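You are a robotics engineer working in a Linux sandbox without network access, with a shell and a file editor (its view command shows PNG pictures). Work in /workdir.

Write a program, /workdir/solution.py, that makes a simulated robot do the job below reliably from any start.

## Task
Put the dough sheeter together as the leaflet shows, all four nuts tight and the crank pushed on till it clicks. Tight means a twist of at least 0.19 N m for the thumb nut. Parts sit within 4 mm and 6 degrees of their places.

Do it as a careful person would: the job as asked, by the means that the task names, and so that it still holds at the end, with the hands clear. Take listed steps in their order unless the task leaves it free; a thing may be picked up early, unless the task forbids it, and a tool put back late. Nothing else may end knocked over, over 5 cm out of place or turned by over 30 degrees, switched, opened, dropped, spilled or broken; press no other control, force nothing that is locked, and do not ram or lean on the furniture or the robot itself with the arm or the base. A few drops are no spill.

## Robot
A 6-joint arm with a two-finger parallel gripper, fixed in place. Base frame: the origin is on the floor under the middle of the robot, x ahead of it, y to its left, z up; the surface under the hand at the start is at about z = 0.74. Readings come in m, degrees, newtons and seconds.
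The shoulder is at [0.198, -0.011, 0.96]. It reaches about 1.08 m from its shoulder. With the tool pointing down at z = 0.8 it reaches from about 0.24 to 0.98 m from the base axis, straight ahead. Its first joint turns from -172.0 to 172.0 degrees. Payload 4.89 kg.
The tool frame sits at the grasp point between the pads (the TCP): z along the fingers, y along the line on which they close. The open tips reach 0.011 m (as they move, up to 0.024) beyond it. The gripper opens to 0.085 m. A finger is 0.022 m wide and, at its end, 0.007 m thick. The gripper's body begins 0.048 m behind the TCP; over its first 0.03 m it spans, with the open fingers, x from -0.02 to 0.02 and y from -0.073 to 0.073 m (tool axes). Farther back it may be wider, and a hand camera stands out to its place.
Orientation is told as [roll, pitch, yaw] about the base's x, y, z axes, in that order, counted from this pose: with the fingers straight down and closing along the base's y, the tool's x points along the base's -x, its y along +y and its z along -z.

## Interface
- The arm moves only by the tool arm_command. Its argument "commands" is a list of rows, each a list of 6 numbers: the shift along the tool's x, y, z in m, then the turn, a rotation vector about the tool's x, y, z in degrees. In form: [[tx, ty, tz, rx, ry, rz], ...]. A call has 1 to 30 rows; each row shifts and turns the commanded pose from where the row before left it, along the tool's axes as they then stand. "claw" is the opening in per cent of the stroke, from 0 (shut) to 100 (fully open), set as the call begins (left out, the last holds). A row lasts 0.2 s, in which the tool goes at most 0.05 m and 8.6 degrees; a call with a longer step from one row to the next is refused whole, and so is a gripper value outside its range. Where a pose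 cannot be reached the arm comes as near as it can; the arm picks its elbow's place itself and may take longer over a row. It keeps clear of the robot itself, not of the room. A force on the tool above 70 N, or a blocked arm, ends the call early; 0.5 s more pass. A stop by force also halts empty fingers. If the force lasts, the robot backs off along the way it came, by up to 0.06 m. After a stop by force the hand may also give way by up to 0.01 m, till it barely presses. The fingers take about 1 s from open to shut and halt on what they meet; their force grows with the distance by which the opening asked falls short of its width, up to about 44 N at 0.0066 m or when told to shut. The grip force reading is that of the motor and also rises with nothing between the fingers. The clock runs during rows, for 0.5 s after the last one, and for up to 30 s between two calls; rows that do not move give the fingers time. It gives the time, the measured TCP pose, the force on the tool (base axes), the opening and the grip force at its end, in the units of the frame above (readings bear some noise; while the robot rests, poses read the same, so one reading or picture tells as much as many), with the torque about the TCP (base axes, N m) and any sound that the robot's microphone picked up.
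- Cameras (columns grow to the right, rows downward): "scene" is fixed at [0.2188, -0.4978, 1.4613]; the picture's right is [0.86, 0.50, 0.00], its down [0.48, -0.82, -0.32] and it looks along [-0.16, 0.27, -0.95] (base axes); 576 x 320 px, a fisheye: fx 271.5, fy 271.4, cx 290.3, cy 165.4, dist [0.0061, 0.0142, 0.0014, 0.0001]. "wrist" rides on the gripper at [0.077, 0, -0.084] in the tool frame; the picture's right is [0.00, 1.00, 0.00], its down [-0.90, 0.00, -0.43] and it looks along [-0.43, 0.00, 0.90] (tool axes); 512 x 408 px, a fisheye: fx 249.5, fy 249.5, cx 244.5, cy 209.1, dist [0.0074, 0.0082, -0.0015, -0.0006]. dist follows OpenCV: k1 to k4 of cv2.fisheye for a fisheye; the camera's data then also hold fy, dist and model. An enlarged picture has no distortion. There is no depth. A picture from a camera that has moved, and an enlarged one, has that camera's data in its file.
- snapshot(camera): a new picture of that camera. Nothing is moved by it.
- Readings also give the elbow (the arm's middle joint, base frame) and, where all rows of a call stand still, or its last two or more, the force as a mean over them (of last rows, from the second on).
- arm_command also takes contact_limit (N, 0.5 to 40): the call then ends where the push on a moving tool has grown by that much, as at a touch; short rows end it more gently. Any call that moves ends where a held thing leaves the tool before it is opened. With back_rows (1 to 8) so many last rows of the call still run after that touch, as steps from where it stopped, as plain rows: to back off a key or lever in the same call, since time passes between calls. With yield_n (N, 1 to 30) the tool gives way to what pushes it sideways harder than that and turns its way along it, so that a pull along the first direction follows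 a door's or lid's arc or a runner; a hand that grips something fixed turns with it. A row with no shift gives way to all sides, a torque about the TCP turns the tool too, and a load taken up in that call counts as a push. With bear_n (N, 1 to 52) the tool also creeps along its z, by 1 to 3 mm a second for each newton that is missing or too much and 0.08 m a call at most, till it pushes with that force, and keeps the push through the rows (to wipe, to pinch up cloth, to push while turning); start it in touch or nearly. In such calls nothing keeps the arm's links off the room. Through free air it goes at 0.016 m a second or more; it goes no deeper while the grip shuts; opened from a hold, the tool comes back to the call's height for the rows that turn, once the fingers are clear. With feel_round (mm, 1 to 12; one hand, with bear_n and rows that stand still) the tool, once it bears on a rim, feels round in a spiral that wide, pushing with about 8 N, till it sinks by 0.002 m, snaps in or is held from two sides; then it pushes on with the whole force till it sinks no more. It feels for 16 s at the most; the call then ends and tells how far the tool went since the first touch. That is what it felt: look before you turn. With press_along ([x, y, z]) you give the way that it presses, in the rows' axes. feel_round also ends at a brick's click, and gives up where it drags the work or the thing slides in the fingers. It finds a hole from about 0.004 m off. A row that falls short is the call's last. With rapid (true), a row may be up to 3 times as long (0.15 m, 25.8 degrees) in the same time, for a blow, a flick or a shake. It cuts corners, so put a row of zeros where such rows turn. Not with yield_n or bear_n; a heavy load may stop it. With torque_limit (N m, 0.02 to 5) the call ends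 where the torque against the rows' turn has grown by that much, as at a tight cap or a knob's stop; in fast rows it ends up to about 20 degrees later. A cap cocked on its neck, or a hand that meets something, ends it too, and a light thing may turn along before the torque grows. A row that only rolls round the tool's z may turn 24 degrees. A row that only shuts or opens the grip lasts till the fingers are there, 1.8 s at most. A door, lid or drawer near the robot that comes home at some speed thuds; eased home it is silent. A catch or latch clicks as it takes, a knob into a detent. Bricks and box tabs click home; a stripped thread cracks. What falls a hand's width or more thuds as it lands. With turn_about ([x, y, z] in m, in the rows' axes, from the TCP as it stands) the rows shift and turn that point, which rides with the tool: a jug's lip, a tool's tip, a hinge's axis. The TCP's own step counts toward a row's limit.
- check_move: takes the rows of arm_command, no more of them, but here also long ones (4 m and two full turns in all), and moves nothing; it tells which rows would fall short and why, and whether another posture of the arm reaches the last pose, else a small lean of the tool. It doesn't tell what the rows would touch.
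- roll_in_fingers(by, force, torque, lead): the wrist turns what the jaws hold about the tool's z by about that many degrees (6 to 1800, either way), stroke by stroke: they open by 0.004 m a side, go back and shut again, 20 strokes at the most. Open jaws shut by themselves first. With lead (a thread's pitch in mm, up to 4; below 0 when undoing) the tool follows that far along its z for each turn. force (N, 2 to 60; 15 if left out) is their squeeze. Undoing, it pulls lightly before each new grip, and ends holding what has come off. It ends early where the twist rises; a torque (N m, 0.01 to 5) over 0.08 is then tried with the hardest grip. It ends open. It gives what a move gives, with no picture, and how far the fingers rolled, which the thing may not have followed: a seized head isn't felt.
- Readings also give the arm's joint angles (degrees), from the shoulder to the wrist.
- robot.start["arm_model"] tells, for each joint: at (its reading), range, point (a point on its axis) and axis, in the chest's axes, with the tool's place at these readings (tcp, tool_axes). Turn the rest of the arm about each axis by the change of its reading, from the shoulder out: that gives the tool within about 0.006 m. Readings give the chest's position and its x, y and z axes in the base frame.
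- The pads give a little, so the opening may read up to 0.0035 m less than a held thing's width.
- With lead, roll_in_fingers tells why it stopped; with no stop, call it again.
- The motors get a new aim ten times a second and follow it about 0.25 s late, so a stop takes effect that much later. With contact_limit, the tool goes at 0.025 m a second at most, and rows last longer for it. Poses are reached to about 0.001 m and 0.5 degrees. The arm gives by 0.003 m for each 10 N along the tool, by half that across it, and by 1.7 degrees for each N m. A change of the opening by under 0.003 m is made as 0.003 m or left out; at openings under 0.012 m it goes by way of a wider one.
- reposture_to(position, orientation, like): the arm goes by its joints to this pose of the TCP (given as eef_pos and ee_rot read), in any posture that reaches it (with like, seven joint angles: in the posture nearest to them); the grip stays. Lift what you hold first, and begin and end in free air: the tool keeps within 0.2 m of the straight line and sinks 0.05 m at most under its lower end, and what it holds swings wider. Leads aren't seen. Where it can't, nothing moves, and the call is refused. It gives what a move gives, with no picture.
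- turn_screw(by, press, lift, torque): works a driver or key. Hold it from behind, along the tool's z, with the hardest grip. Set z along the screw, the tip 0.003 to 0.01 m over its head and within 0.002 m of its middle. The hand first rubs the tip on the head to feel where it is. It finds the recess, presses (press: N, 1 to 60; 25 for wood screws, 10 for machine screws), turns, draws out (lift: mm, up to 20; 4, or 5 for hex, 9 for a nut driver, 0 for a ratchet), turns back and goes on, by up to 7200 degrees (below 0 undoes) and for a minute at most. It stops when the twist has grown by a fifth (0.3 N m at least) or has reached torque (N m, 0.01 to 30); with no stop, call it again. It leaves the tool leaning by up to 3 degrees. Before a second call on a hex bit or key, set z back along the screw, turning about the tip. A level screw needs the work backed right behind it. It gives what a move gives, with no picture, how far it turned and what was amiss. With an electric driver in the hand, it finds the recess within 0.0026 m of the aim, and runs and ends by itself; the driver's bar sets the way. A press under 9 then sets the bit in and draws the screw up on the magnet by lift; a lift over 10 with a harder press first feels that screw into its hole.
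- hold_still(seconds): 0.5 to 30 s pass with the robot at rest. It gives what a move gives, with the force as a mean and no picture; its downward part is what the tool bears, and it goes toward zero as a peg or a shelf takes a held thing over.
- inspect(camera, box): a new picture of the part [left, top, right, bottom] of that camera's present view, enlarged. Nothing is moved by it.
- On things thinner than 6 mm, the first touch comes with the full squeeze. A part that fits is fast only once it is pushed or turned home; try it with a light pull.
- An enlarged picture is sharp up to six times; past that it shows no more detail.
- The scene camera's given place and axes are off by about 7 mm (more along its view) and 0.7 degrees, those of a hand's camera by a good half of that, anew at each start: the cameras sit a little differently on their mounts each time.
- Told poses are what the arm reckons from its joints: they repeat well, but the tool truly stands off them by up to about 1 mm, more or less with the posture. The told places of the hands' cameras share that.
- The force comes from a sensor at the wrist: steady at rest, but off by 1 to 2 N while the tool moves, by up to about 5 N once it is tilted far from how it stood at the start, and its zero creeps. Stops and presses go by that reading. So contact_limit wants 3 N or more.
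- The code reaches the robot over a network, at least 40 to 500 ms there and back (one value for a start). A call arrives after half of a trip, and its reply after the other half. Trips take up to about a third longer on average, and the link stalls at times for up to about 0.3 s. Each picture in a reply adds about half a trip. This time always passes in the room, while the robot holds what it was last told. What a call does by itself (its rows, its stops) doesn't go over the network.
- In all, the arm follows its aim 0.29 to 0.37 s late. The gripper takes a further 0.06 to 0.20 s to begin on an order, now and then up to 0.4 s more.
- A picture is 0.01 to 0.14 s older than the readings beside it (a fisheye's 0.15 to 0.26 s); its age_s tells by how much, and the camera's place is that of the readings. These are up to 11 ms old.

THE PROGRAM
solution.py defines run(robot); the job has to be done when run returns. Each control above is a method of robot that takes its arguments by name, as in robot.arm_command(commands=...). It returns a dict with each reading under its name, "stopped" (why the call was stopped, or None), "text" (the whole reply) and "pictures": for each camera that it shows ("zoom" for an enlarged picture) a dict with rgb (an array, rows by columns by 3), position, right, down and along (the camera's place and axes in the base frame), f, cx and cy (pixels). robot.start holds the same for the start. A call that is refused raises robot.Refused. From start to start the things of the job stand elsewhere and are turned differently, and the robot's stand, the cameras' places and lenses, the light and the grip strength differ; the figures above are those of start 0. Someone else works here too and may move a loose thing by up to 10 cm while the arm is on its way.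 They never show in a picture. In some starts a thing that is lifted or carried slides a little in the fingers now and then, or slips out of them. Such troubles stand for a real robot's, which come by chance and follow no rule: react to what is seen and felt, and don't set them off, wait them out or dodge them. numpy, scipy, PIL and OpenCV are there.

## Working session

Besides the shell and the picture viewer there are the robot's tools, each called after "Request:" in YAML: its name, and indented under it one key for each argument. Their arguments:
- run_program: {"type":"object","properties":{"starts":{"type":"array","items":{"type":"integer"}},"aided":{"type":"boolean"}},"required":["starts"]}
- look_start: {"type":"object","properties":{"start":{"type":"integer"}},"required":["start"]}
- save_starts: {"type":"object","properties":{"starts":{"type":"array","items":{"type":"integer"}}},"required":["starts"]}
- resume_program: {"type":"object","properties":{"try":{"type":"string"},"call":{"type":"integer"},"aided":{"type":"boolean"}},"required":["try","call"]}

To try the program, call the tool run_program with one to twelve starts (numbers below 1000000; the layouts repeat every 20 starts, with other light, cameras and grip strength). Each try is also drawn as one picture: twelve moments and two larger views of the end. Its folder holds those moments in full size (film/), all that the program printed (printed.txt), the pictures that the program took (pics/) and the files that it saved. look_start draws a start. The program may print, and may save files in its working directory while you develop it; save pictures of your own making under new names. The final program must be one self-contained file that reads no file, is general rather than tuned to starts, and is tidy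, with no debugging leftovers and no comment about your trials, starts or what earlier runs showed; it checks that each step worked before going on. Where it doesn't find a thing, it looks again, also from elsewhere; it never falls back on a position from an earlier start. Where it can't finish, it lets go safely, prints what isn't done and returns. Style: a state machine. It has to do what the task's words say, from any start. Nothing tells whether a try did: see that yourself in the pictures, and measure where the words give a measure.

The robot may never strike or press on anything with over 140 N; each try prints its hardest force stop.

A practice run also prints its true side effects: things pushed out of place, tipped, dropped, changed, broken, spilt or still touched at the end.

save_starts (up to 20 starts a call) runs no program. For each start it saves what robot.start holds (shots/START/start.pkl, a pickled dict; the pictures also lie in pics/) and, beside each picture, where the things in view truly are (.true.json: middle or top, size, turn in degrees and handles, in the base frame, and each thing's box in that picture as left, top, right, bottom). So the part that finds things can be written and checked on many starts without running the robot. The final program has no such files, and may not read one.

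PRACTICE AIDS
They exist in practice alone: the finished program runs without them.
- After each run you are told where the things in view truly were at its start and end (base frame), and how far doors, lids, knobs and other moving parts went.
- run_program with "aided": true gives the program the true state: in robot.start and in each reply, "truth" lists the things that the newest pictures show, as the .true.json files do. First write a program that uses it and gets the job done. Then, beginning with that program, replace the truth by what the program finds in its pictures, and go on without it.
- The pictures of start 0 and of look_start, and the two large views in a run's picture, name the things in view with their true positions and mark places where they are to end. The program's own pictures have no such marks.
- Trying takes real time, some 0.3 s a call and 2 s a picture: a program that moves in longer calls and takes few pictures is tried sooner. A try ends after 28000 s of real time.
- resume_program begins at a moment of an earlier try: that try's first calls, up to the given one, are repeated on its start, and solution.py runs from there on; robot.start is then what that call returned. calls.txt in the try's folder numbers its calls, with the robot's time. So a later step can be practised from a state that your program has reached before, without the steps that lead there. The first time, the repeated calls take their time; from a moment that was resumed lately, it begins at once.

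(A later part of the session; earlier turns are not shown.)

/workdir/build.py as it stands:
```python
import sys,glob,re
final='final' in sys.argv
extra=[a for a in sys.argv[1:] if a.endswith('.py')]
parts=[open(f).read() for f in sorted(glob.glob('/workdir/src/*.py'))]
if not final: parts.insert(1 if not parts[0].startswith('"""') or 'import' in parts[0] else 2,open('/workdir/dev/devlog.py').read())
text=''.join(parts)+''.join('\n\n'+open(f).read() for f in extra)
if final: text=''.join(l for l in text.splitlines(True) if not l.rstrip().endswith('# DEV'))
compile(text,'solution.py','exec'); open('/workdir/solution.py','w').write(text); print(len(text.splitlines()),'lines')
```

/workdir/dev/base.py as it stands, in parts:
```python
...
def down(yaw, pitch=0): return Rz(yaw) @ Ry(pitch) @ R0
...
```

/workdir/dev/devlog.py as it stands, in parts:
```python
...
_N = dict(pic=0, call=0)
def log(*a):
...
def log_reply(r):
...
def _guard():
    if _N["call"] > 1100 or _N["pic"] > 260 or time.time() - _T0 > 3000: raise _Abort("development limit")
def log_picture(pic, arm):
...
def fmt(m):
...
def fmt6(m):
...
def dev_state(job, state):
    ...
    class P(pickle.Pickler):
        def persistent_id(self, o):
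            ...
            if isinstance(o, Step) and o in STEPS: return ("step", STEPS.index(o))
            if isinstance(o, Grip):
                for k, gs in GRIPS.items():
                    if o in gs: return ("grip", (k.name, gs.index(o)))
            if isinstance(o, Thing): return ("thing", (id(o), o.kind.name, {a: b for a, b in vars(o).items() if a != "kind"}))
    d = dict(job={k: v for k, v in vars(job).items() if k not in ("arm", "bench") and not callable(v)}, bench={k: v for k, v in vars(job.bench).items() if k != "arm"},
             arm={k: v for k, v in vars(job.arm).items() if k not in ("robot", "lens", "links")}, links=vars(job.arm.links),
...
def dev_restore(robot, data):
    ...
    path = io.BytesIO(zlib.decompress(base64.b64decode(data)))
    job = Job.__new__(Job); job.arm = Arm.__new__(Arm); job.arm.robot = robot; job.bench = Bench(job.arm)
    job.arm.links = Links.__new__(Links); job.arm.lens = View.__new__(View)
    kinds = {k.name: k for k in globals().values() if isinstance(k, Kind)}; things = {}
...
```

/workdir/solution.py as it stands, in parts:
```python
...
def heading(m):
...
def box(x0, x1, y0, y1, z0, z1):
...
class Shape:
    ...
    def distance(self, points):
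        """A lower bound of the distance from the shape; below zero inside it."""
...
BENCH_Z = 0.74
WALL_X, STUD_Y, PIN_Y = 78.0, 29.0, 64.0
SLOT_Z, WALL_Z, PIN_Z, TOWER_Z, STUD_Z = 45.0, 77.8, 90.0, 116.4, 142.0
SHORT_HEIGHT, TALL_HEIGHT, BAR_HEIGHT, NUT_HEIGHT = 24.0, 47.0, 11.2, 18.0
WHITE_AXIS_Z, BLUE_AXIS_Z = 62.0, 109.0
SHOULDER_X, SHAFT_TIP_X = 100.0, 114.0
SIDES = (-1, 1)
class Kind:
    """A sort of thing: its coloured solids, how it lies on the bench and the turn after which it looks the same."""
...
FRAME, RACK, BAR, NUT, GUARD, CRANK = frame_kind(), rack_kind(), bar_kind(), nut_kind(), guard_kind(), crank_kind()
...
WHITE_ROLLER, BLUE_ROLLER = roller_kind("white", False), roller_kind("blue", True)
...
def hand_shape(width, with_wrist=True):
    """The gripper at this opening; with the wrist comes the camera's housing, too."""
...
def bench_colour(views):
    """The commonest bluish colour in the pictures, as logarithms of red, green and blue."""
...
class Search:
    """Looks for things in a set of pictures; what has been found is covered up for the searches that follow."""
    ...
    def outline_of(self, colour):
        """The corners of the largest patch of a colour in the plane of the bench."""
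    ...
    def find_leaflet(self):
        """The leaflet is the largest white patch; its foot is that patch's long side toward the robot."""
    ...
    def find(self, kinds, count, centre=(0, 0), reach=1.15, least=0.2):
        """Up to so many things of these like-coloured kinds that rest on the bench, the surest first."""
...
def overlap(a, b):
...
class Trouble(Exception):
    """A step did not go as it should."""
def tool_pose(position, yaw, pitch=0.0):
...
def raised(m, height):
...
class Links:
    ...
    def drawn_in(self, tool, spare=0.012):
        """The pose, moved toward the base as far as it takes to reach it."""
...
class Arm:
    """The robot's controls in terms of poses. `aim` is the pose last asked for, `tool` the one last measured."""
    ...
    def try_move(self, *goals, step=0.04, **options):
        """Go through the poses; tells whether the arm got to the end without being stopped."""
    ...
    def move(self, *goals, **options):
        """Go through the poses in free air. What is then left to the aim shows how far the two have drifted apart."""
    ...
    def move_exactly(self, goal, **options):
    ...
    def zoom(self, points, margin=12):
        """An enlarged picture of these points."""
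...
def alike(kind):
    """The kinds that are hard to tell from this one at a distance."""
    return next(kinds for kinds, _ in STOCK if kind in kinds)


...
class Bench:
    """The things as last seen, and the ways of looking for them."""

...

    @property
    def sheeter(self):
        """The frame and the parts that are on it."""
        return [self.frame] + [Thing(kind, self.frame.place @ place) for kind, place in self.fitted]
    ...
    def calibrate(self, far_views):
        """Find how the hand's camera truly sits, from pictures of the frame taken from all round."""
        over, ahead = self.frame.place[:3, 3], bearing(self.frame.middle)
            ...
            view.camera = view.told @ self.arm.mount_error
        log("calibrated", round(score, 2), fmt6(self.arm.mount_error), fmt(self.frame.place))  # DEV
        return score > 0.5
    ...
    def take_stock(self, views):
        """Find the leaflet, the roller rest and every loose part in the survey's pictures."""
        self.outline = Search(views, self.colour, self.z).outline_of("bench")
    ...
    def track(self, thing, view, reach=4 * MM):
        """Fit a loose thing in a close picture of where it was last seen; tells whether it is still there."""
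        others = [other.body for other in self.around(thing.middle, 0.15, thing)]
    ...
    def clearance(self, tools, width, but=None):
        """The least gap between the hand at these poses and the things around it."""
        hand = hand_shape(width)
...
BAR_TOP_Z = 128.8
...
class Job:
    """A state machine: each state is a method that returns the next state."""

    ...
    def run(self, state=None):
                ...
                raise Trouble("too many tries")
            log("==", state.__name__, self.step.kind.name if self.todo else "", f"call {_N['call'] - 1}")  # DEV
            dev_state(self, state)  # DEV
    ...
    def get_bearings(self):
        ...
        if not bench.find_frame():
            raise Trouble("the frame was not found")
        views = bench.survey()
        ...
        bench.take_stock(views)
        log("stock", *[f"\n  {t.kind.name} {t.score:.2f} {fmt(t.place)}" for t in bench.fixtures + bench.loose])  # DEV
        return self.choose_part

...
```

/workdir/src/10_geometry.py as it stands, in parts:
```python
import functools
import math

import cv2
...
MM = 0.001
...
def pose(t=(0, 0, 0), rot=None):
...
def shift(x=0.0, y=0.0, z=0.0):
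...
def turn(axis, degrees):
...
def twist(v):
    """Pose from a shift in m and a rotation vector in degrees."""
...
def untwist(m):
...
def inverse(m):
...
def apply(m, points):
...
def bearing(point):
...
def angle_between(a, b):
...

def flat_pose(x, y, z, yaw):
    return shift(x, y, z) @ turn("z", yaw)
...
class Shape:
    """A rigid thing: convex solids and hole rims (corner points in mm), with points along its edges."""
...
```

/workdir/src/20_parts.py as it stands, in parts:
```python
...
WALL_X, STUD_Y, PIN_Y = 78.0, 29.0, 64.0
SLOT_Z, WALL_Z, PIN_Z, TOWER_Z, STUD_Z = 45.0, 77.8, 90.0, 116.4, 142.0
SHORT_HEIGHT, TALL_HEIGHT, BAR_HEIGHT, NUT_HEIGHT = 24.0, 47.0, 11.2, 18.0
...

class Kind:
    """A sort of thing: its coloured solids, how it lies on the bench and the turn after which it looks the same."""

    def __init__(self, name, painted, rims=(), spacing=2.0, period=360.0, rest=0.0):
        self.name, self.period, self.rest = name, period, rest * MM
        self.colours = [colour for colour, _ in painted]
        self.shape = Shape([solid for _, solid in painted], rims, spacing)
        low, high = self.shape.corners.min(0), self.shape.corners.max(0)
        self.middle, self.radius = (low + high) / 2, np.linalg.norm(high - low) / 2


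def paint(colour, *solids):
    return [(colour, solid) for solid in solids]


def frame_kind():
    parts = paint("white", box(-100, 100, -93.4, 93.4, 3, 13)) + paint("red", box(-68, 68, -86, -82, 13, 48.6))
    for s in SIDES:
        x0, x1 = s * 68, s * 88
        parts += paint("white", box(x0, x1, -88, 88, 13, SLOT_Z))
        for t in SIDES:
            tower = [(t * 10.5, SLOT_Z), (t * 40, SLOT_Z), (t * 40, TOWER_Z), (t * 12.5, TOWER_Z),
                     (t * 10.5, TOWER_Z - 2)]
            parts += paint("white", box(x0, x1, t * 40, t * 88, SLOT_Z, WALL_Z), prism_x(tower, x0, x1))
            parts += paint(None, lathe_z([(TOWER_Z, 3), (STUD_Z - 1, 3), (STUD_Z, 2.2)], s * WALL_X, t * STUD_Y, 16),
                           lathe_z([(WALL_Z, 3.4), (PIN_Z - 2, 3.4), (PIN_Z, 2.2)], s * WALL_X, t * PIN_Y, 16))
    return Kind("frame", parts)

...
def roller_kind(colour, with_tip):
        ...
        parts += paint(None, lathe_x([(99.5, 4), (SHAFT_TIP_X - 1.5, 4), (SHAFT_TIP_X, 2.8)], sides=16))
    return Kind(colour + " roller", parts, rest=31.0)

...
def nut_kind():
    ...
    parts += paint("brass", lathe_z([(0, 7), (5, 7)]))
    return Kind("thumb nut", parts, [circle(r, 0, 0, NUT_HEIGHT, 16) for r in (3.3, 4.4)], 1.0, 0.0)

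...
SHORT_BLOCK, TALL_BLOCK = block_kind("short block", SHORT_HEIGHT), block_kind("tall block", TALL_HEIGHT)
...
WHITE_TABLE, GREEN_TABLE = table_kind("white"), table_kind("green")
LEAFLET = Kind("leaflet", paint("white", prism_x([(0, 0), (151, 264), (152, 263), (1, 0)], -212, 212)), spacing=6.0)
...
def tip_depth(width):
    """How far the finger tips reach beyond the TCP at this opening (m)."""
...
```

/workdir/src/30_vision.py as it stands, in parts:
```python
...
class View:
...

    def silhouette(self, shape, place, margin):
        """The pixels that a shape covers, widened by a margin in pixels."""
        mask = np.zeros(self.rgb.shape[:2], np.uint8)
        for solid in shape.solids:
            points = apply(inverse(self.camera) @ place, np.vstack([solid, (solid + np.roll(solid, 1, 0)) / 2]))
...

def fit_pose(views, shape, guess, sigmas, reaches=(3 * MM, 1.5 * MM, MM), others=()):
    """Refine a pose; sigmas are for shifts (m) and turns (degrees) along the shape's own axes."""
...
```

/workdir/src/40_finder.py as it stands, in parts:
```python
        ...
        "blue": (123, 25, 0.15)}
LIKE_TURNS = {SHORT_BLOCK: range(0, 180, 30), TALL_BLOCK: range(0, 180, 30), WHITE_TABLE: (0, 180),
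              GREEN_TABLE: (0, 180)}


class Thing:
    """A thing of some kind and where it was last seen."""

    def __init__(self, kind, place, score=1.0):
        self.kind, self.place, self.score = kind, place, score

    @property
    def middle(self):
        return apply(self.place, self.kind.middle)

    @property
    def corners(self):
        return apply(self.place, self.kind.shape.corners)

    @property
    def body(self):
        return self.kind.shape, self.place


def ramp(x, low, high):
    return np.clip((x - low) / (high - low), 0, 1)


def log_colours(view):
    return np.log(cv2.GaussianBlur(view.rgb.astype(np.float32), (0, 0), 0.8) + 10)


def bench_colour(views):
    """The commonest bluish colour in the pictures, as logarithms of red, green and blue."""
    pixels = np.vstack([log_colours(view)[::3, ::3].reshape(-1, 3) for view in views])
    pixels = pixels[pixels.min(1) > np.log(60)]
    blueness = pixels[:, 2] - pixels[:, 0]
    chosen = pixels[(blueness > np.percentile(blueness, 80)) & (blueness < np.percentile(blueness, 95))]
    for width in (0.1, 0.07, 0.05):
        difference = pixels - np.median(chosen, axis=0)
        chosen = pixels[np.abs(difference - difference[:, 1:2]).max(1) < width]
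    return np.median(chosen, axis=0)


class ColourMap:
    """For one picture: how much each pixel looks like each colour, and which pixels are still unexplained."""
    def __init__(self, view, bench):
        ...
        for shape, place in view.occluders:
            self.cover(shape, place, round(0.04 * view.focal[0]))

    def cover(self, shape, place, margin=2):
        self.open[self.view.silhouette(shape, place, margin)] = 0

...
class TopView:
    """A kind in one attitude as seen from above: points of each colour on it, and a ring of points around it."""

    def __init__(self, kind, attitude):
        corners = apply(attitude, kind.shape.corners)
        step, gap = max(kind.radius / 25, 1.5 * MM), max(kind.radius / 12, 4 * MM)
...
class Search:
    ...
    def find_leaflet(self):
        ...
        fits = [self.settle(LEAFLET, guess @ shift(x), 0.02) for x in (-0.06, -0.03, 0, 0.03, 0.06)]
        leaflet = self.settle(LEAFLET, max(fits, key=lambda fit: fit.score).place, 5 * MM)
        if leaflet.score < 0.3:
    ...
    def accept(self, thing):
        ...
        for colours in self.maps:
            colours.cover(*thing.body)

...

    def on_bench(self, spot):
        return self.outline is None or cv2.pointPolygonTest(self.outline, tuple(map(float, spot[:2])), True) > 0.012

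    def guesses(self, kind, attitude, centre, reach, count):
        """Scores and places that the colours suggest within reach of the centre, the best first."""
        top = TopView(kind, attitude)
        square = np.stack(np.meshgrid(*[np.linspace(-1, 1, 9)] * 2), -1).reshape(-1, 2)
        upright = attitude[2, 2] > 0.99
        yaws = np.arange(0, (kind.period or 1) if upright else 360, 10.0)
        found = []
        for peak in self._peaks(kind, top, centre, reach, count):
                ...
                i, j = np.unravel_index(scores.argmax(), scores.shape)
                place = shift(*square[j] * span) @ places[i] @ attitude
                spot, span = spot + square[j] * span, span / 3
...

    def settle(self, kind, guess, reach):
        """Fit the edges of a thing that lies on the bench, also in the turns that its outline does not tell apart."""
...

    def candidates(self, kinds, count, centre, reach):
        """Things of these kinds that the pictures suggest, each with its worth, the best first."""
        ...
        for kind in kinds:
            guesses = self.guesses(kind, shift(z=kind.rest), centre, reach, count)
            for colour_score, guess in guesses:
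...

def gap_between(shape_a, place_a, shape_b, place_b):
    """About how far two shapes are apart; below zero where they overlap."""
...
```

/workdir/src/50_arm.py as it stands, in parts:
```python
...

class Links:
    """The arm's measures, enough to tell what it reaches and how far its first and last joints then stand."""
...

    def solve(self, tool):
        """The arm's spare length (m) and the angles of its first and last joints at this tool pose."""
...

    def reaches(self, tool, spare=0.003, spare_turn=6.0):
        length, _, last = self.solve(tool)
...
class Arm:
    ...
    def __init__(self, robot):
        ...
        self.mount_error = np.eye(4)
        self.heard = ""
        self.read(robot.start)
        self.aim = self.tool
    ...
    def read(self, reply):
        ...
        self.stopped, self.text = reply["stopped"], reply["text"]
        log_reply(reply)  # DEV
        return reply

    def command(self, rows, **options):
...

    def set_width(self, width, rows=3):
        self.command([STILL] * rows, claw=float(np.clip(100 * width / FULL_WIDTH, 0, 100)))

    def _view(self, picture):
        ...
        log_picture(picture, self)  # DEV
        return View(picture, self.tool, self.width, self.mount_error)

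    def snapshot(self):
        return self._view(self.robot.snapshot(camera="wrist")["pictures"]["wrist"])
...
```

View /workdir/pics/m.png

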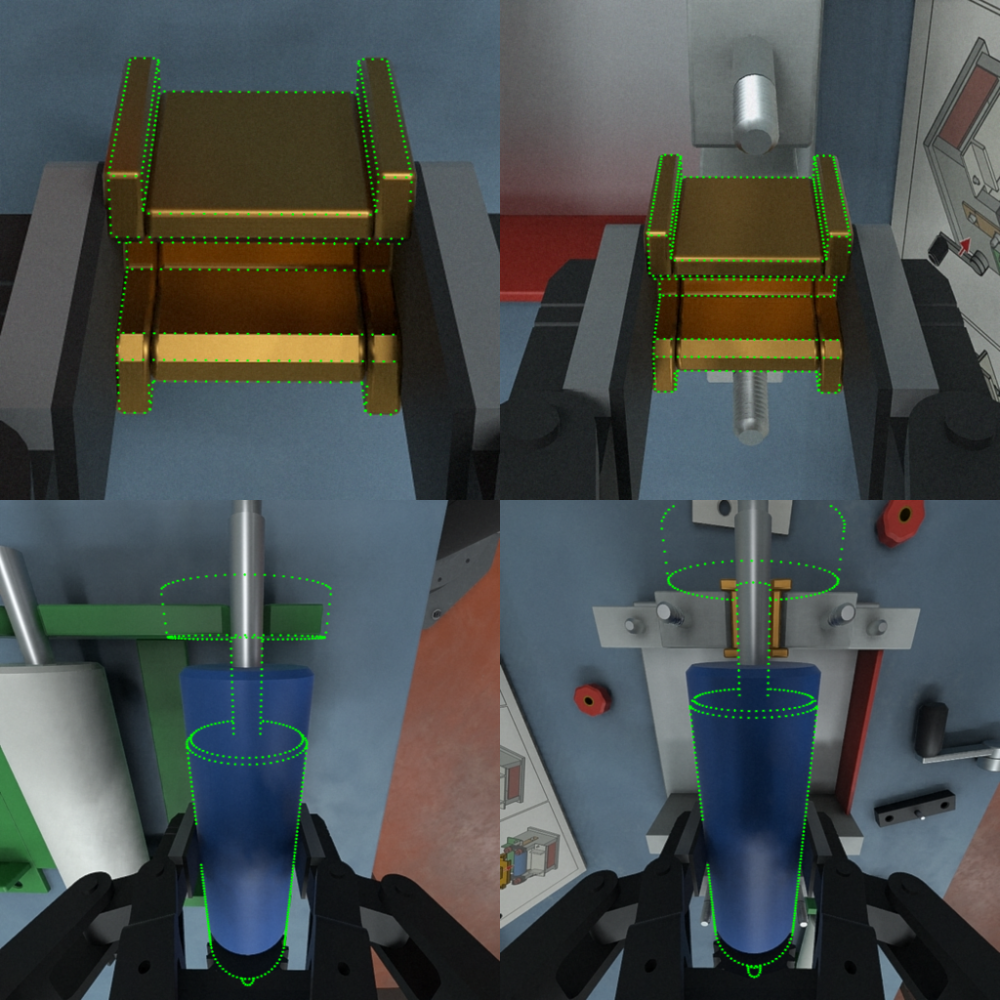

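```bash
cd /workdir; mkdir -p old && cp -r src old/src_a; python3 - <<'E'
def sub(path,*pairs):
    s=open(path).read()
    for a,b in pairs:
        assert a in s,(path,a)
        s=s.replace(a,b)
    open(path,'w').write(s)
def cut(path,a,b,new):
    s=open(path).read(); i=s.index(a); j=s.index(b,i) if b else len(s)
    open(path,'w').write(s[:i]+new+s[j:])

sub('src/10_geometry.py',("import functools\nimport math\n",'''"""Puts the dough sheeter together.

The hand's camera finds the parts by their colours and places them exactly by fitting their edges. Each part is
seen again before it is gripped, in the fingers and in its place. A part that was moved or has fallen is looked
for, and stood up again if it lies on its side.
"""
import functools
import itertools
import math
'''),("def flat_pose(",'''def tilt(m):
    return angle_between(m[:3, 2], (0, 0, 1))


def flat_pose('''))

cut('src/20_parts.py','class Kind:','def paint(','''class Kind:
    """A sort of thing: its coloured solids and the height of its origin as it lies ready.

    It looks the same after a turn by `period` about its z, and after any turn about the axis `spin`.
    """

    def __init__(self, name, painted, rims=(), spacing=2.0, period=360.0, spin=None, rest=0.0):
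        self.name, self.period, self.spin, self.rest = name, period, spin, rest * MM
        self.colours = [colour for colour, _ in painted]
        self.shape = Shape([solid for _, solid in painted], rims, spacing)
        self.like_turns = [turn("z", yaw) for yaw in np.arange(0, 360, period)]
        low, high = self.shape.corners.min(0), self.shape.corners.max(0)
        self.middle, self.radius = (low + high) / 2, np.linalg.norm(high - low) / 2

    def solids_of(self, colours):
        return [solid for colour, solid in zip(self.colours, self.shape.solids) if colour in colours]

    def levelled(self, place):
        """The same pose, with a round thing turned about its axis so that its y is level and its z not down."""
        if self.spin == "x":
            return place @ turn("x", -math.degrees(math.atan2(place[2, 1], place[2, 2])))
        if self.spin == "z":
            return place @ turn("z", math.degrees(math.atan2(place[2, 1], place[2, 0])))
        return place


''')
sub('src/20_parts.py',('parts, rest=31.0)','parts, spin="x", rest=31.0)'),("(3.3, 4.4)], 1.0, 0.0)",'(3.3, 4.4)], 1.0, 22.5, "z")'),
 ("STUD_Z = 45.0, 77.8, 90.0, 116.4, 142.0","BAR_TOP_Z, STUD_Z = 45.0, 77.8, 90.0, 116.4, 128.8, 142.0"))

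sub('src/30_vision.py',('''    def silhouette(self, shape, place, margin):
        """The pixels that a shape covers, widened by a margin in pixels."""''','''    def silhouette(self, solids, place, margin):
        """The pixels that these solids cover, widened by a margin in pixels."""'''),("for solid in shape.solids:","for solid in solids:"))
cut('src/30_vision.py','def fit_pose(',None,'''class Thing:
    """A thing of some kind, where it was last seen and how well its edges then fitted."""

    def __init__(self, kind, place, score=1.0):
        self.kind, self.place, self.score = kind, place, score

    @property
    def middle(self):
        return apply(self.place, self.kind.middle)

    @property
    def corners(self):
        return apply(self.place, self.kind.shape.corners)

    @property
    def body(self):
        return self.kind.shape, self.place

    def become(self, other):
        self.kind, self.place, self.score = other.kind, other.place, other.score

    def fitted(self, views, sigmas, reaches, others=()):
        """The thing as the pictures show it; sigmas are for shifts and for turns about its middle (base axes)."""
        middle = shift(*self.middle)
        starts, lying = [inverse(view.camera) @ middle for view in views], inverse(middle) @ self.place
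        params, score = fit_edges(views, self.kind.shape, lambda p, k: starts[k] @ twist(p) @ lying, sigmas, reaches,
                                  [other.body for other in others])
        return Thing(self.kind, middle @ twist(params) @ lying, score)


def best_of(things):
    return max(things, key=lambda thing: thing.score)


def fit_held(view, kind, held, width):
    """How a part sits in the fingers (tool axes) and its score; it may have slid or turned between the pads."""
    pads = shift(z=tip_depth(width) - 0.006)
    start, expected = inverse(view.camera) @ view.tool @ pads, inverse(pads) @ held

    def fit(guess, reaches):
        params, score = fit_edges([view], kind.shape, lambda p, k: start @ twist(p) @ guess,
                                  (2 * MM, 0.5 * MM, 2 * MM, 0.5, 1.5, 0.7), np.array(reaches) * MM)
        return twist(params) @ guess, score

    def worth(found):
        slide = untwist(found[0] @ inverse(expected))
        return found[1] - 0.004 * (np.linalg.norm(slide[:3]) / MM + np.linalg.norm(slide[3:]))

    slides = itertools.product((0, -4, 4, -8, 8), (0, -2.5, 2.5, 5, 7.5, 10), (0, -7, 7, -14, 14))
    rough = [fit(shift(x * MM, 0, z * MM) @ turn("y", angle) @ expected, (2.5, 1.5)) for x, z, angle in slides]
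    found, score = max((fit(guess, (1.5, 1, 0.6)) for guess, _ in sorted(rough, key=worth)[-5:]), key=worth)
    log("  held", round(score, 2), fmt6(found @ inverse(expected)))  # DEV
    return pads @ found, score
''')

f='src/40_finder.py'
cut(f,'class Thing:','def ramp(','')
sub(f,("self.cover(shape, place, round(0.04 * view.focal[0]))","self.cover(shape.solids, place, round(0.04 * view.focal[0]))"),
('''    def cover(self, shape, place, margin=2):
        self.open[self.view.silhouette(shape, place, margin)] = 0''','''    def cover(self, solids, place, margin=2):
        self.open[self.view.silhouette(solids, place, margin)] = 0'''),
("colours.cover(*thing.body)","colours.cover(thing.kind.shape.solids, thing.place)"),
('''        upright = attitude[2, 2] > 0.99
        yaws = np.arange(0, (kind.period or 1) if upright else 360, 10.0)
''','''        yaws = np.arange(0, 1 if kind.spin == "z" else kind.period, 10.0)
'''),("def guesses(self, kind, attitude, centre","def guesses(self, kind, centre"),("        top = TopView(kind, attitude)\n","        top = TopView(kind)\n"),
("places[i] @ attitude","places[i] @ shift(z=kind.rest)"),("self.guesses(kind, shift(z=kind.rest), centre","self.guesses(kind, centre"),
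('''    """A kind in one attitude as seen from above: points of each colour on it, and a ring of points around it."""

    def __init__(self, kind, attitude):
''','''    """A kind that lies ready, seen from above: points of each colour on it, and a ring of points around it."""

    def __init__(self, kind):
        attitude = shift(z=kind.rest)
'''),
('''        leaflet = self.settle(LEAFLET, max(fits, key=lambda fit: fit.score).place, 5 * MM)''','''        leaflet = self.settle(LEAFLET, best_of(fits).place, 5 * MM)'''))
cut(f,'    def settle(','    def candidates(','''    def near(self, thing):
        return [other for other in self.known
                if np.linalg.norm(other.middle - thing.middle) < other.kind.radius + thing.kind.radius + 0.1]

    def settle(self, kind, guess, reach):
        """Fit the edges of a thing that lies on the bench, also in the turns that its outline does not tell apart."""
        things = [Thing(kind, guess @ shift(*kind.middle) @ turn("z", yaw) @ shift(*-kind.middle))
                  for yaw in DOUBTFUL_TURNS.get(kind, (0,))]
        sigmas, reaches = (reach, reach, 0, 0, 0, 0 if kind.spin == "z" else 10), (reach, 0.6 * reach, 0.3 * reach)
        return best_of(thing.fitted(self.views, sigmas, reaches, self.near(thing)) for thing in things)

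''')
sub(f,('''LIKE_TURNS = {SHORT_BLOCK: range(0, 180, 30), TALL_BLOCK: range(0, 180, 30), WHITE_TABLE: (0, 180),
              GREEN_TABLE: (0, 180)}''','''LOOK_ALIKES = {"white": ("steel", None), "steel": ("white", None), "black": (None,), "brass": ("yellow",),
               "yellow": ("brass",)}
DOUBTFUL_TURNS = {SHORT_BLOCK: range(0, 180, 30), TALL_BLOCK: range(0, 180, 30), WHITE_TABLE: (0, 180),
                  GREEN_TABLE: (0, 180)}'''),
('def gap_between(','''class Hunt(Search):
    """Looks for a thing of one colouring that may lie any way up, also on or against other things."""

    def __init__(self, kind, views, bench, bench_z, outline, known):
        super().__init__(views, bench, bench_z, outline)
        self.known, self.own = list(known), set(filter(None, kind.colours))
        mistakable = self.own.union(*(LOOK_ALIKES.get(colour, ()) for colour in self.own))
        for colours in self.maps:
            colours.like["own"] = np.max([colours.like[colour] for colour in self.own], axis=0)
            for thing in known:
                solids = thing.kind.shape.solids if thing.kind is LEAFLET else thing.kind.solids_of(mistakable)
                colours.cover(solids, thing.place, max(2, round(0.008 * colours.view.focal[0])))

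    def spots(self, kind, centre, reach):
        """The points at which the pictures agree on an unexplained patch of the colouring, the plainest first."""
        step, size = 4 * MM, max(0.3 * kind.radius, 8 * MM)
        grids, amounts = zip(*(self._amount("own", centre, reach, step, z) for z in np.arange(0.015, 0.16, 0.02)))
        blob = ndimage.gaussian_filter(np.array(amounts) ** 3, (0, size / step, size / step))
        blob *= np.linspace(1, 0.7, len(blob))[:, None, None]
        peaks = np.argwhere((blob == ndimage.maximum_filter(blob, (15, 11, 11))) & (blob > 0.04))
        spots = [grids[k][i, j] for k, i, j in sorted(peaks, key=lambda peak: -blob[tuple(peak)])]
        return [spot for spot in spots if self.on_bench(spot, 0)]

    def tangent_planes(self, spot, radius):
        """Planes through the cameras that touch the patch at the spot from all sides (enlarged pictures)."""
        planes = []
        for colours in self.maps:
            view, middle = colours.view, colours.view.project(spot)
            scale = view.focal[0] / np.linalg.norm(spot - view.camera[:3, 3])
            patch = ndimage.binary_opening(colours.layer("own")[..., 0] > 0.5, iterations=math.ceil(0.7 * MM * scale))
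            labels, _ = ndimage.label(ndimage.binary_dilation(patch, iterations=math.ceil(1.5 * MM * scale)))
            pixels, labels = np.argwhere(patch)[:, ::-1], labels[patch]
            nearness = np.bincount(labels, np.exp(-((pixels - middle) ** 2).sum(1) / (radius * scale) ** 2), 1)
            pixels = pixels[nearness[labels] > 0.15 * nearness.max()]
            free = ndimage.binary_erosion(colours.open, iterations=3)
            for angle in np.arange(0, 2 * np.pi, np.pi / 12) if len(pixels) else ():
                outward = np.array([math.cos(angle), math.sin(angle)])
                last = pixels[(pixels @ outward).argmax()]
                if free[last[1], last[0]]:
                    normal = view.camera[:3, :3] @ np.r_[outward * view.focal, outward @ (view.centre - last)]
                    planes.append(np.r_[normal, normal @ view.camera[:3, 3]] / np.linalg.norm(normal))
        return np.array(planes).reshape(-1, 4)

    def between_planes(self, kind, planes, count):
        """The distinct poses in which the thing best touches all the planes."""
        points = np.vstack(kind.solids_of(self.own))
        points, normals = points[ConvexHull(points).vertices], planes[:, :3]

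        def misfits(turns):
            room = planes[:, 3] - np.array([(normals @ r @ points.T).max(1) for r in turns.as_matrix()])
            weights = np.ones_like(room)
            for _ in range(4):
                normal = np.einsum("nk,ki,kj->nij", weights, normals, normals) + 1e-6 * np.eye(3)
                shifts = np.linalg.solve(normal, ((weights * room) @ normals)[..., None])[..., 0]
                weights = 1 / (1 + ((room - shifts @ normals.T) / (1.5 * MM + 0.015 * kind.radius)) ** 2)
            return -np.log(weights).mean(1), shifts

        random = np.random.default_rng(0)
        turns = Rotation.from_quat(random.normal(size=(8000, 4)))
        turns = turns[np.argsort(misfits(turns)[0])[:400]]
        for spread in (5, 3, 1.5):
            nudges = Rotation.from_rotvec(random.normal(0, spread, (4000, 3)), degrees=True)
            tried = nudges * turns[np.repeat(np.arange(400), 10)]
            turns = tried[misfits(tried)[0].reshape(400, 10).argmin(1) + np.arange(0, 4000, 10)]
        costs, shifts = misfits(turns)
        places = []
        for i in np.argsort(costs):
            place = kind.levelled(pose(shifts[i], turns[i].as_matrix()))
            if len(places) < count and all(turn_between(kind, place, other) > 20 for other in places):
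                places.append(place)
        return places

    def identify(self, kinds, spot, guesses):
        """The thing at the spot, as the kind and pose that explain the most edges in the pictures."""
        planes = self.tangent_planes(spot, kinds[-1].radius)
        things = list(guesses)
        if len(planes) > 15:
            things += [Thing(kind, place) for kind in kinds for place in self.between_planes(kind, planes, 14)]
        sigmas, reaches = (3 * MM,) * 3 + (5,) * 3, np.array([3, 2, 1.2, 0.8]) * MM
        things = [thing.fitted(self.views, sigmas, reaches, self.near(thing)) for thing in things]
        things = [thing for thing in things if thing.corners[:, 2].min() > self.bench_z - 4 * MM]

        def worth(thing):
            shape, others = thing.kind.shape, [other.body for other in self.near(thing)]
            seen = [edges_in_view(view, shape, inverse(view.camera) @ thing.place, others)[0] for view in self.views]
            return (thing.score - 0.4) * shape.weights[np.concatenate(seen)].sum()

        log("  identify", len(planes), *[f"\\n    {t.kind.name} {t.score:.2f} {worth(t):.0f} {fmt(t.place)}" for t in sorted(things, key=worth)[::-1][:3]])  # DEV
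        return max(things, key=worth, default=None)


def turn_between(kind, a, b):
    """The least angle by which a thing at one pose has to turn to look as it does at the other."""
    if kind.spin:
        return angle_between(a[:3, "xyz".index(kind.spin)], b[:3, "xyz".index(kind.spin)])
    return min(np.linalg.norm(untwist(inverse(a @ like) @ b)[3:]) for like in kind.like_turns)


def gap_between('''),
('''    def on_bench(self, spot):
        return self.outline is None or cv2.pointPolygonTest(self.outline, tuple(map(float, spot[:2])), True) > 0.012
''','''    def on_bench(self, spot, margin=0.012):
        return self.outline is None or depth_within(self.outline, spot) > margin
'''),
('def ramp(','''def depth_within(outline, spot):
    return cv2.pointPolygonTest(outline, (float(spot[0]), float(spot[1])), True)


def ramp('''))

f='src/50_arm.py'
sub(f,('''class Links:''','''def slant(tool):
    return 180 - tilt(tool)


class Links:'''))
cut(f,'    def solve(','    def reaches(','''    def wrist(self, tool):
        """The middles of the wrist's three housings, from the hand to the forearm, and the arm's sideways axis."""
        last = tool[:3, 3] - self.hand * tool[:3, 2]
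        away = (last - self.base)[:2]
        first = math.atan2(away[1], away[0]) - math.asin(min(self.offset / np.linalg.norm(away), 1))
        side = np.array([-math.sin(first), math.cos(first), 0])
        outward = np.cross(tool[:3, 2], side)
        second = last - self.knuckle * outward / np.linalg.norm(outward)
        return np.array([last, second, second - self.offset * side]), side

    def solve(self, tool):
        """The arm's spare length (m) and the angles of its first and last joints at this tool pose."""
        housings, side = self.wrist(tool)
        last = math.atan2(-side @ tool[:3, 0], side @ tool[:3, 1])
        return self.length - np.linalg.norm(housings[2] - self.base), bearing((side[1], -side[0])), -math.degrees(last)

''')
sub(f,('''        self.heard = ""
''',''),('''        log_reply(reply)  # DEV
        return reply
''','''        log_reply(reply)  # DEV
'''),
('''    def set_width(self, width, rows=3):''','''    def roll(self, degrees, pitch, torque):
        """Turn what is between the fingers down a thread; tells whether the torque was reached."""
        self.read(self.robot.roll_in_fingers(by=degrees, lead=pitch / MM, torque=torque))
        self.aim = self.tool
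        return "rose to the torque" in self.text

    def set_width(self, width, rows=3):'''),
('''claw=float(np.clip(100 * width / FULL_WIDTH, 0, 100)))''','''claw=claw_for(width))'''),
('''def slant(''','''def claw_for(width):
    return float(np.clip(100 * width / FULL_WIDTH, 0, 100))


def slant('''),
('''        return View(picture, self.tool, self.width, self.mount_error)

    def snapshot''','''        return View(picture, self.tool, self.width, self.mount_error)

    def snapshot'''))
E
```

```text
(no output)
```

```bash
cd /workdir; cat > src/60_bench.py <<'E'


# ---------------------------------------------------------------- what is where on the bench

SURVEY_Z = 1.13
SURE, LIKELY, DOUBTFUL = 0.75, 0.55, 0.45
STOCK = (((BLUE_ROLLER,), 1), ((WHITE_ROLLER,), 1), ((GUARD,), 1), ((GREEN_TABLE,), 1), ((WHITE_TABLE,), 1),
         ((CRANK,), 1), ((BAR,), 2), ((SHORT_BLOCK, TALL_BLOCK), 4), ((NUT,), 4))


def alike(kind):
    """The kinds that are hard to tell from this one at a distance."""
    return next(kinds for kinds, _ in STOCK if kind in kinds)


def survey_pose(direction, distance, pitch):
    return tool_pose(apply(turn("z", direction), (distance, 0, SURVEY_Z)), direction, pitch)


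class Bench:
    """The things as last seen, and the ways of looking for them."""

    def __init__(self, arm):
        self.arm = arm
        self.z, self.colour, self.outline = BENCH_Z, None, None
        self.frame = None
        self.loose, self.fixtures, self.fitted = [], [], []

    @property
    def sheeter(self):
        """The frame and the parts that are on it."""
        return [self.frame] + [Thing(kind, self.frame.place @ place) for kind, place in self.fitted]

    def all_but(self, thing):
        return [other for other in self.sheeter + self.fixtures + self.loose if other is not thing]

    def around(self, point, reach, but=None):
        return [thing for thing in self.all_but(but)
                if np.linalg.norm(thing.middle - point) < reach + thing.kind.radius]

    def search(self, views, known):
        return Search(views, self.colour, self.z, self.outline, known)

    def hunt(self, thing, views):
        return Hunt(thing.kind, views, self.colour, self.z, self.outline, self.all_but(thing))

    def clearance(self, tools, width, but=None):
        """The least gap between the hand at these poses and the things around it."""
        hand = hand_shape(width)
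        return min([gap_between(hand, tool, *thing.body) for tool in tools
                    for thing in self.around(tool[:3, 3], 0.11 + 0.2 * math.sin(math.radians(slant(tool))), but)],
                   default=1.0)

    # -------- places to look from

    def go_and_rest(self, tool):
        self.arm.move(self.arm.links.drawn_in(tool), step=0.048)
        self.arm.rest()

    def look_from(self, tool):
        self.go_and_rest(tool)
        return self.arm.snapshot()

    def poses_round(self, spot, height):
        """Three poses at this height over the bench from which the camera looks at a spot from three sides."""
        middle = bearing(spot[:2] - self.arm.links.base[:2])
        yaws = (-110, 0, 110) if self.arm.links.solve(self.arm.tool)[2] > 0 else (110, 0, -110)
        return [tool_pose(np.r_[spot[:2], self.z + height] - apply(turn("z", middle + yaw), (0.27 * height, 0, 0)),
                          middle + yaw) for yaw in yaws]

    def views_round(self, spot):
        return [self.look_from(tool) for tool in self.poses_round(spot, 0.32)]

    def survey(self):
        middle = bearing(self.frame.middle)
        spots = [(-28, 0.6, 10), (-22, 0.8, 5), (0, 0.78, 5), (22, 0.8, 5), (28, 0.6, 10)]
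        if bearing(self.arm.tool[:3, 3]) > middle:
            spots.reverse()
        return [self.look_from(survey_pose(middle + offset, distance, pitch)) for offset, distance, pitch in spots]

    # -------- the first look

    def find_frame(self):
        start = bearing(self.arm.tool[:3, 3])
        self.arm.move(raised(self.arm.aim, SURVEY_Z - self.arm.aim[2, 3]))
        views = []
        for offset in (0, -25, 25, -50, 50):
            views.append(self.look_from(survey_pose(start + offset, 0.68, 5)))
            self.colour = bench_colour(views)
            for self.frame in self.search(views, ()).find((FRAME,), 1, least=0.25):
                return True
        return False

    def calibrate(self, far_views):
        """Find how the hand's camera truly sits, from pictures of the frame taken from all round."""
        self.colour = bench_colour(far_views)
        self.frame = best_of([self.frame] + self.search(far_views, ()).find((FRAME,), 1, self.frame.middle, 0.2))
        guess, ahead = self.frame.place, bearing(self.frame.middle)
        views = list(far_views)
        for yaw, pitch, height in ((0, 25, 0.28), (-110, 0, 0.2), (-37, 0, 0.2), (37, 0, 0.2), (110, 0, 0.2)):
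            whole = self.look_from(tool_pose(guess[:3, 3] + (0, 0, height), ahead + yaw, pitch))
            views += [whole, self.arm.zoom(self.frame.corners, 0)]
        sigmas = (0.02, 0.02, MM, 0, 0, 3) + (0.005,) * 3 + (0.5,) * 3
        params, score = fit_edges(views, FRAME.shape,
                                  lambda p, k: inverse(views[k].told @ twist(p[6:])) @ guess @ twist(p[:6]),
                                  sigmas, np.array([10, 8, 6, 4, 3, 2, 1.5, 1]) * MM)
        self.arm.mount_error = twist(params[6:])
        self.frame.place = guess @ twist(params[:6])
        self.z = self.frame.place[2, 3]
        for view in far_views:
            view.camera = view.told @ self.arm.mount_error
        log("calibrated", round(score, 2), fmt6(self.arm.mount_error), fmt(self.frame.place))  # DEV
        return score > DOUBTFUL

    def take_stock(self, views):
        """Find the leaflet, the roller rest and every loose part in the survey's pictures."""
        self.outline = Search(views, self.colour, self.z).outline_of("bench")
        search = self.search(views, self.sheeter)
        self.fixtures = search.find_leaflet()
        self.loose = [thing for kinds, count in STOCK for thing in search.find(kinds, count)]
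        rollers = [thing.place for thing in self.loose if thing.kind.spin == "x"]
        if len(rollers) == 2:
            between = flat_pose(*(rollers[0][:2, 3] + rollers[1][:2, 3]) / 2, self.z, heading(rollers[0]))
            self.fixtures.append(search.settle(RACK, between, 4 * MM))
        log("stock", *[f"\n  {t.kind.name} {t.score:.2f} {fmt(t.place)}" for t in self.fixtures + self.loose])  # DEV

    # -------- keeping track

    def track(self, thing, view):
        """Fit a loose thing in a close picture of where it was last seen; tells whether it is still there."""
        def fit(guess):
            return guess.fitted([view], (4 * MM, 4 * MM, 0.3 * MM, 0, 0, 0 if guess.kind.spin == "z" else 8),
                                (4 * MM, 2 * MM, MM), self.around(thing.middle, 0.15, thing))

        fits = [fit(thing)]
        if fits[0].score < SURE:
            guesses = self.search([view], self.all_but(thing)).candidates(alike(thing.kind), 2, thing.middle, 0.04)
            fits += [fit(guess) for _, guess in guesses]
        best = max(fits, key=lambda found: found.score + 0.03 * (found is fits[0]))
        log("  track", *[f"{fit.kind.name} {fit.score:.2f} {fmt6(inverse(thing.place) @ fit.place)[:24]}" for fit in fits])  # DEV
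        if best.score > LIKELY:
            thing.become(best)
        return best.score > LIKELY

    def track_frame(self, views, load):
        """Fit the frame where it was last seen, past the load in the hand; tells whether it is still there."""
        level = Thing(FRAME, flat_pose(*self.frame.place[:2, 3], self.z, heading(self.frame.place)))
        frame = level.fitted(views, (3 * MM, 3 * MM, 0.7 * MM, 0.1, 0.1, 2), (4 * MM, 2 * MM, MM, 0.7 * MM),
                             self.sheeter[1:] + load)
        log("  frame", round(frame.score, 2), fmt6(inverse(self.frame.place) @ frame.place))  # DEV
        if frame.score > DOUBTFUL:
            self.frame = frame
        return frame.score > DOUBTFUL

    def find_sheeter(self):
        """Look for the frame, with all that is on it, around its last place."""
        parts = [(FRAME, np.eye(4))] + self.fitted
        whole = Kind("sheeter", [(colour, apply(place, solid) / MM) for kind, place in parts
                                 for colour, solid in zip(kind.colours, kind.shape.solids)], spacing=3.0)
        views = self.views_round(self.frame.middle)
        for found in self.search(views, self.fixtures).find((whole,), 1, self.frame.middle, 0.25):
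            self.frame = Thing(FRAME, found.place)
            return True
        return False

    def examine(self, thing, spot, guesses):
        """Look closely at a spot from three sides; tells whether the thing is there, whichever way up."""
        size = 1.2 * alike(thing.kind)[-1].radius + 0.008
        views = []
        for tool in self.poses_round(spot, max(0.21, spot[2] - self.z + 0.1, 2 * size)):
            self.go_and_rest(tool)
            views.append(self.arm.zoom(spot + size * np.vstack([np.eye(3), -np.eye(3)]), 5))
        found = self.hunt(thing, views).identify(alike(thing.kind), spot, guesses)
        if found is None or found.score < LIKELY or any(overlap(found, other) for other in self.all_but(thing)):
            return False
        if tilt(found.kind.levelled(found.place)) < 3:
            found.place = flat_pose(*found.place[:3, 3], heading(found.kind.levelled(found.place)))
        thing.become(Thing(found.kind, found.kind.levelled(found.place), found.score))
        return True

    def find_again(self, thing, views, centre, reach):
        """Examine the most likely spots that these pictures show for a thing that is not where it was."""
        search = self.search(views, self.all_but(thing))
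        upright = [guess for worth, guess in search.candidates(alike(thing.kind), 3, centre, reach) if worth > 0.25]
        tried = []
        for spot in [guess.middle for guess in upright] + self.hunt(thing, views).spots(thing.kind, centre, reach):
            if len(tried) < 3 and all(np.linalg.norm(spot - other) > 0.6 * thing.kind.radius + 0.01 for other in tried):
                tried.append(spot)
                log("  spot", spot * 1e3)  # DEV
                if self.examine(thing, spot, [g for g in upright if np.linalg.norm(g.middle - spot) < g.kind.radius]):
                    return True
        return False
E
cat > src/70_steps.py <<'E'


# ---------------------------------------------------------------- the leaflet's steps

THREAD_PITCH, THREAD_LENGTH, NUT_TORQUE = 1.0 * MM, 6.3 * MM, 0.3


class Step:
    """A part and its place on the frame (mm).

    The part comes in along `way` and can first touch `entry` before its place. Till then it keeps `berth`
    away from the rollers. `turns` are the turns of the part that are as good as none.
    """

    def __init__(self, kind, place, entry, yaw=0.0, way=(0, 0, -1), berth=0.0, turns=None):
        self.kind, self.goal = kind, flat_pose(*np.array(place) * MM, yaw)
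        self.entry, self.way, self.berth = entry * MM, np.array(way, float), berth * MM
        self.turns = turns or kind.like_turns

    def short_of(self, distance, berth=0.0):
        return shift(*-self.way * distance) @ self.goal @ shift(y=-berth)

    def left_to_go(self, place):
        return (self.goal - place)[:3, 3] @ self.way

    def is_met_by(self, place, slack=0.0):
        """Whether a part at this pose (frame axes) sits in its place, or up to the slack short of it."""
        off = np.linalg.norm((self.short_of(np.clip(self.left_to_go(place), 0, slack)) - place)[:3, 3])
        if self.kind is CRANK:
            return off < 3 * MM and angle_between(place[:3, 0], self.goal[:3, 0]) < 5
        return off < 3 * MM and turn_between(self.kind, place, self.goal) < 5


STEPS = ([Step(SHORT_BLOCK, (s * WALL_X, 0, SLOT_Z), TOWER_Z - SLOT_Z) for s in SIDES]
         + [Step(WHITE_ROLLER, (0, 0, WHITE_AXIS_Z), TOWER_Z + 24 - WHITE_AXIS_Z)]
         + [Step(TALL_BLOCK, (s * WALL_X, 0, SLOT_Z + SHORT_HEIGHT), TALL_HEIGHT) for s in SIDES]
         + [Step(BLUE_ROLLER, (0, 0, BLUE_AXIS_Z), TOWER_Z + 24 - BLUE_AXIS_Z)]
         + [Step(BAR, (s * WALL_X, 0, TOWER_Z), STUD_Z - TOWER_Z) for s in SIDES]
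         + [Step(NUT, (s * WALL_X, s * t * STUD_Y, BAR_TOP_Z), STUD_Z - BAR_TOP_Z) for t in SIDES for s in SIDES]
         + [Step(WHITE_TABLE, (0, -PIN_Y, WALL_Z), PIN_Z - WALL_Z, berth=8),
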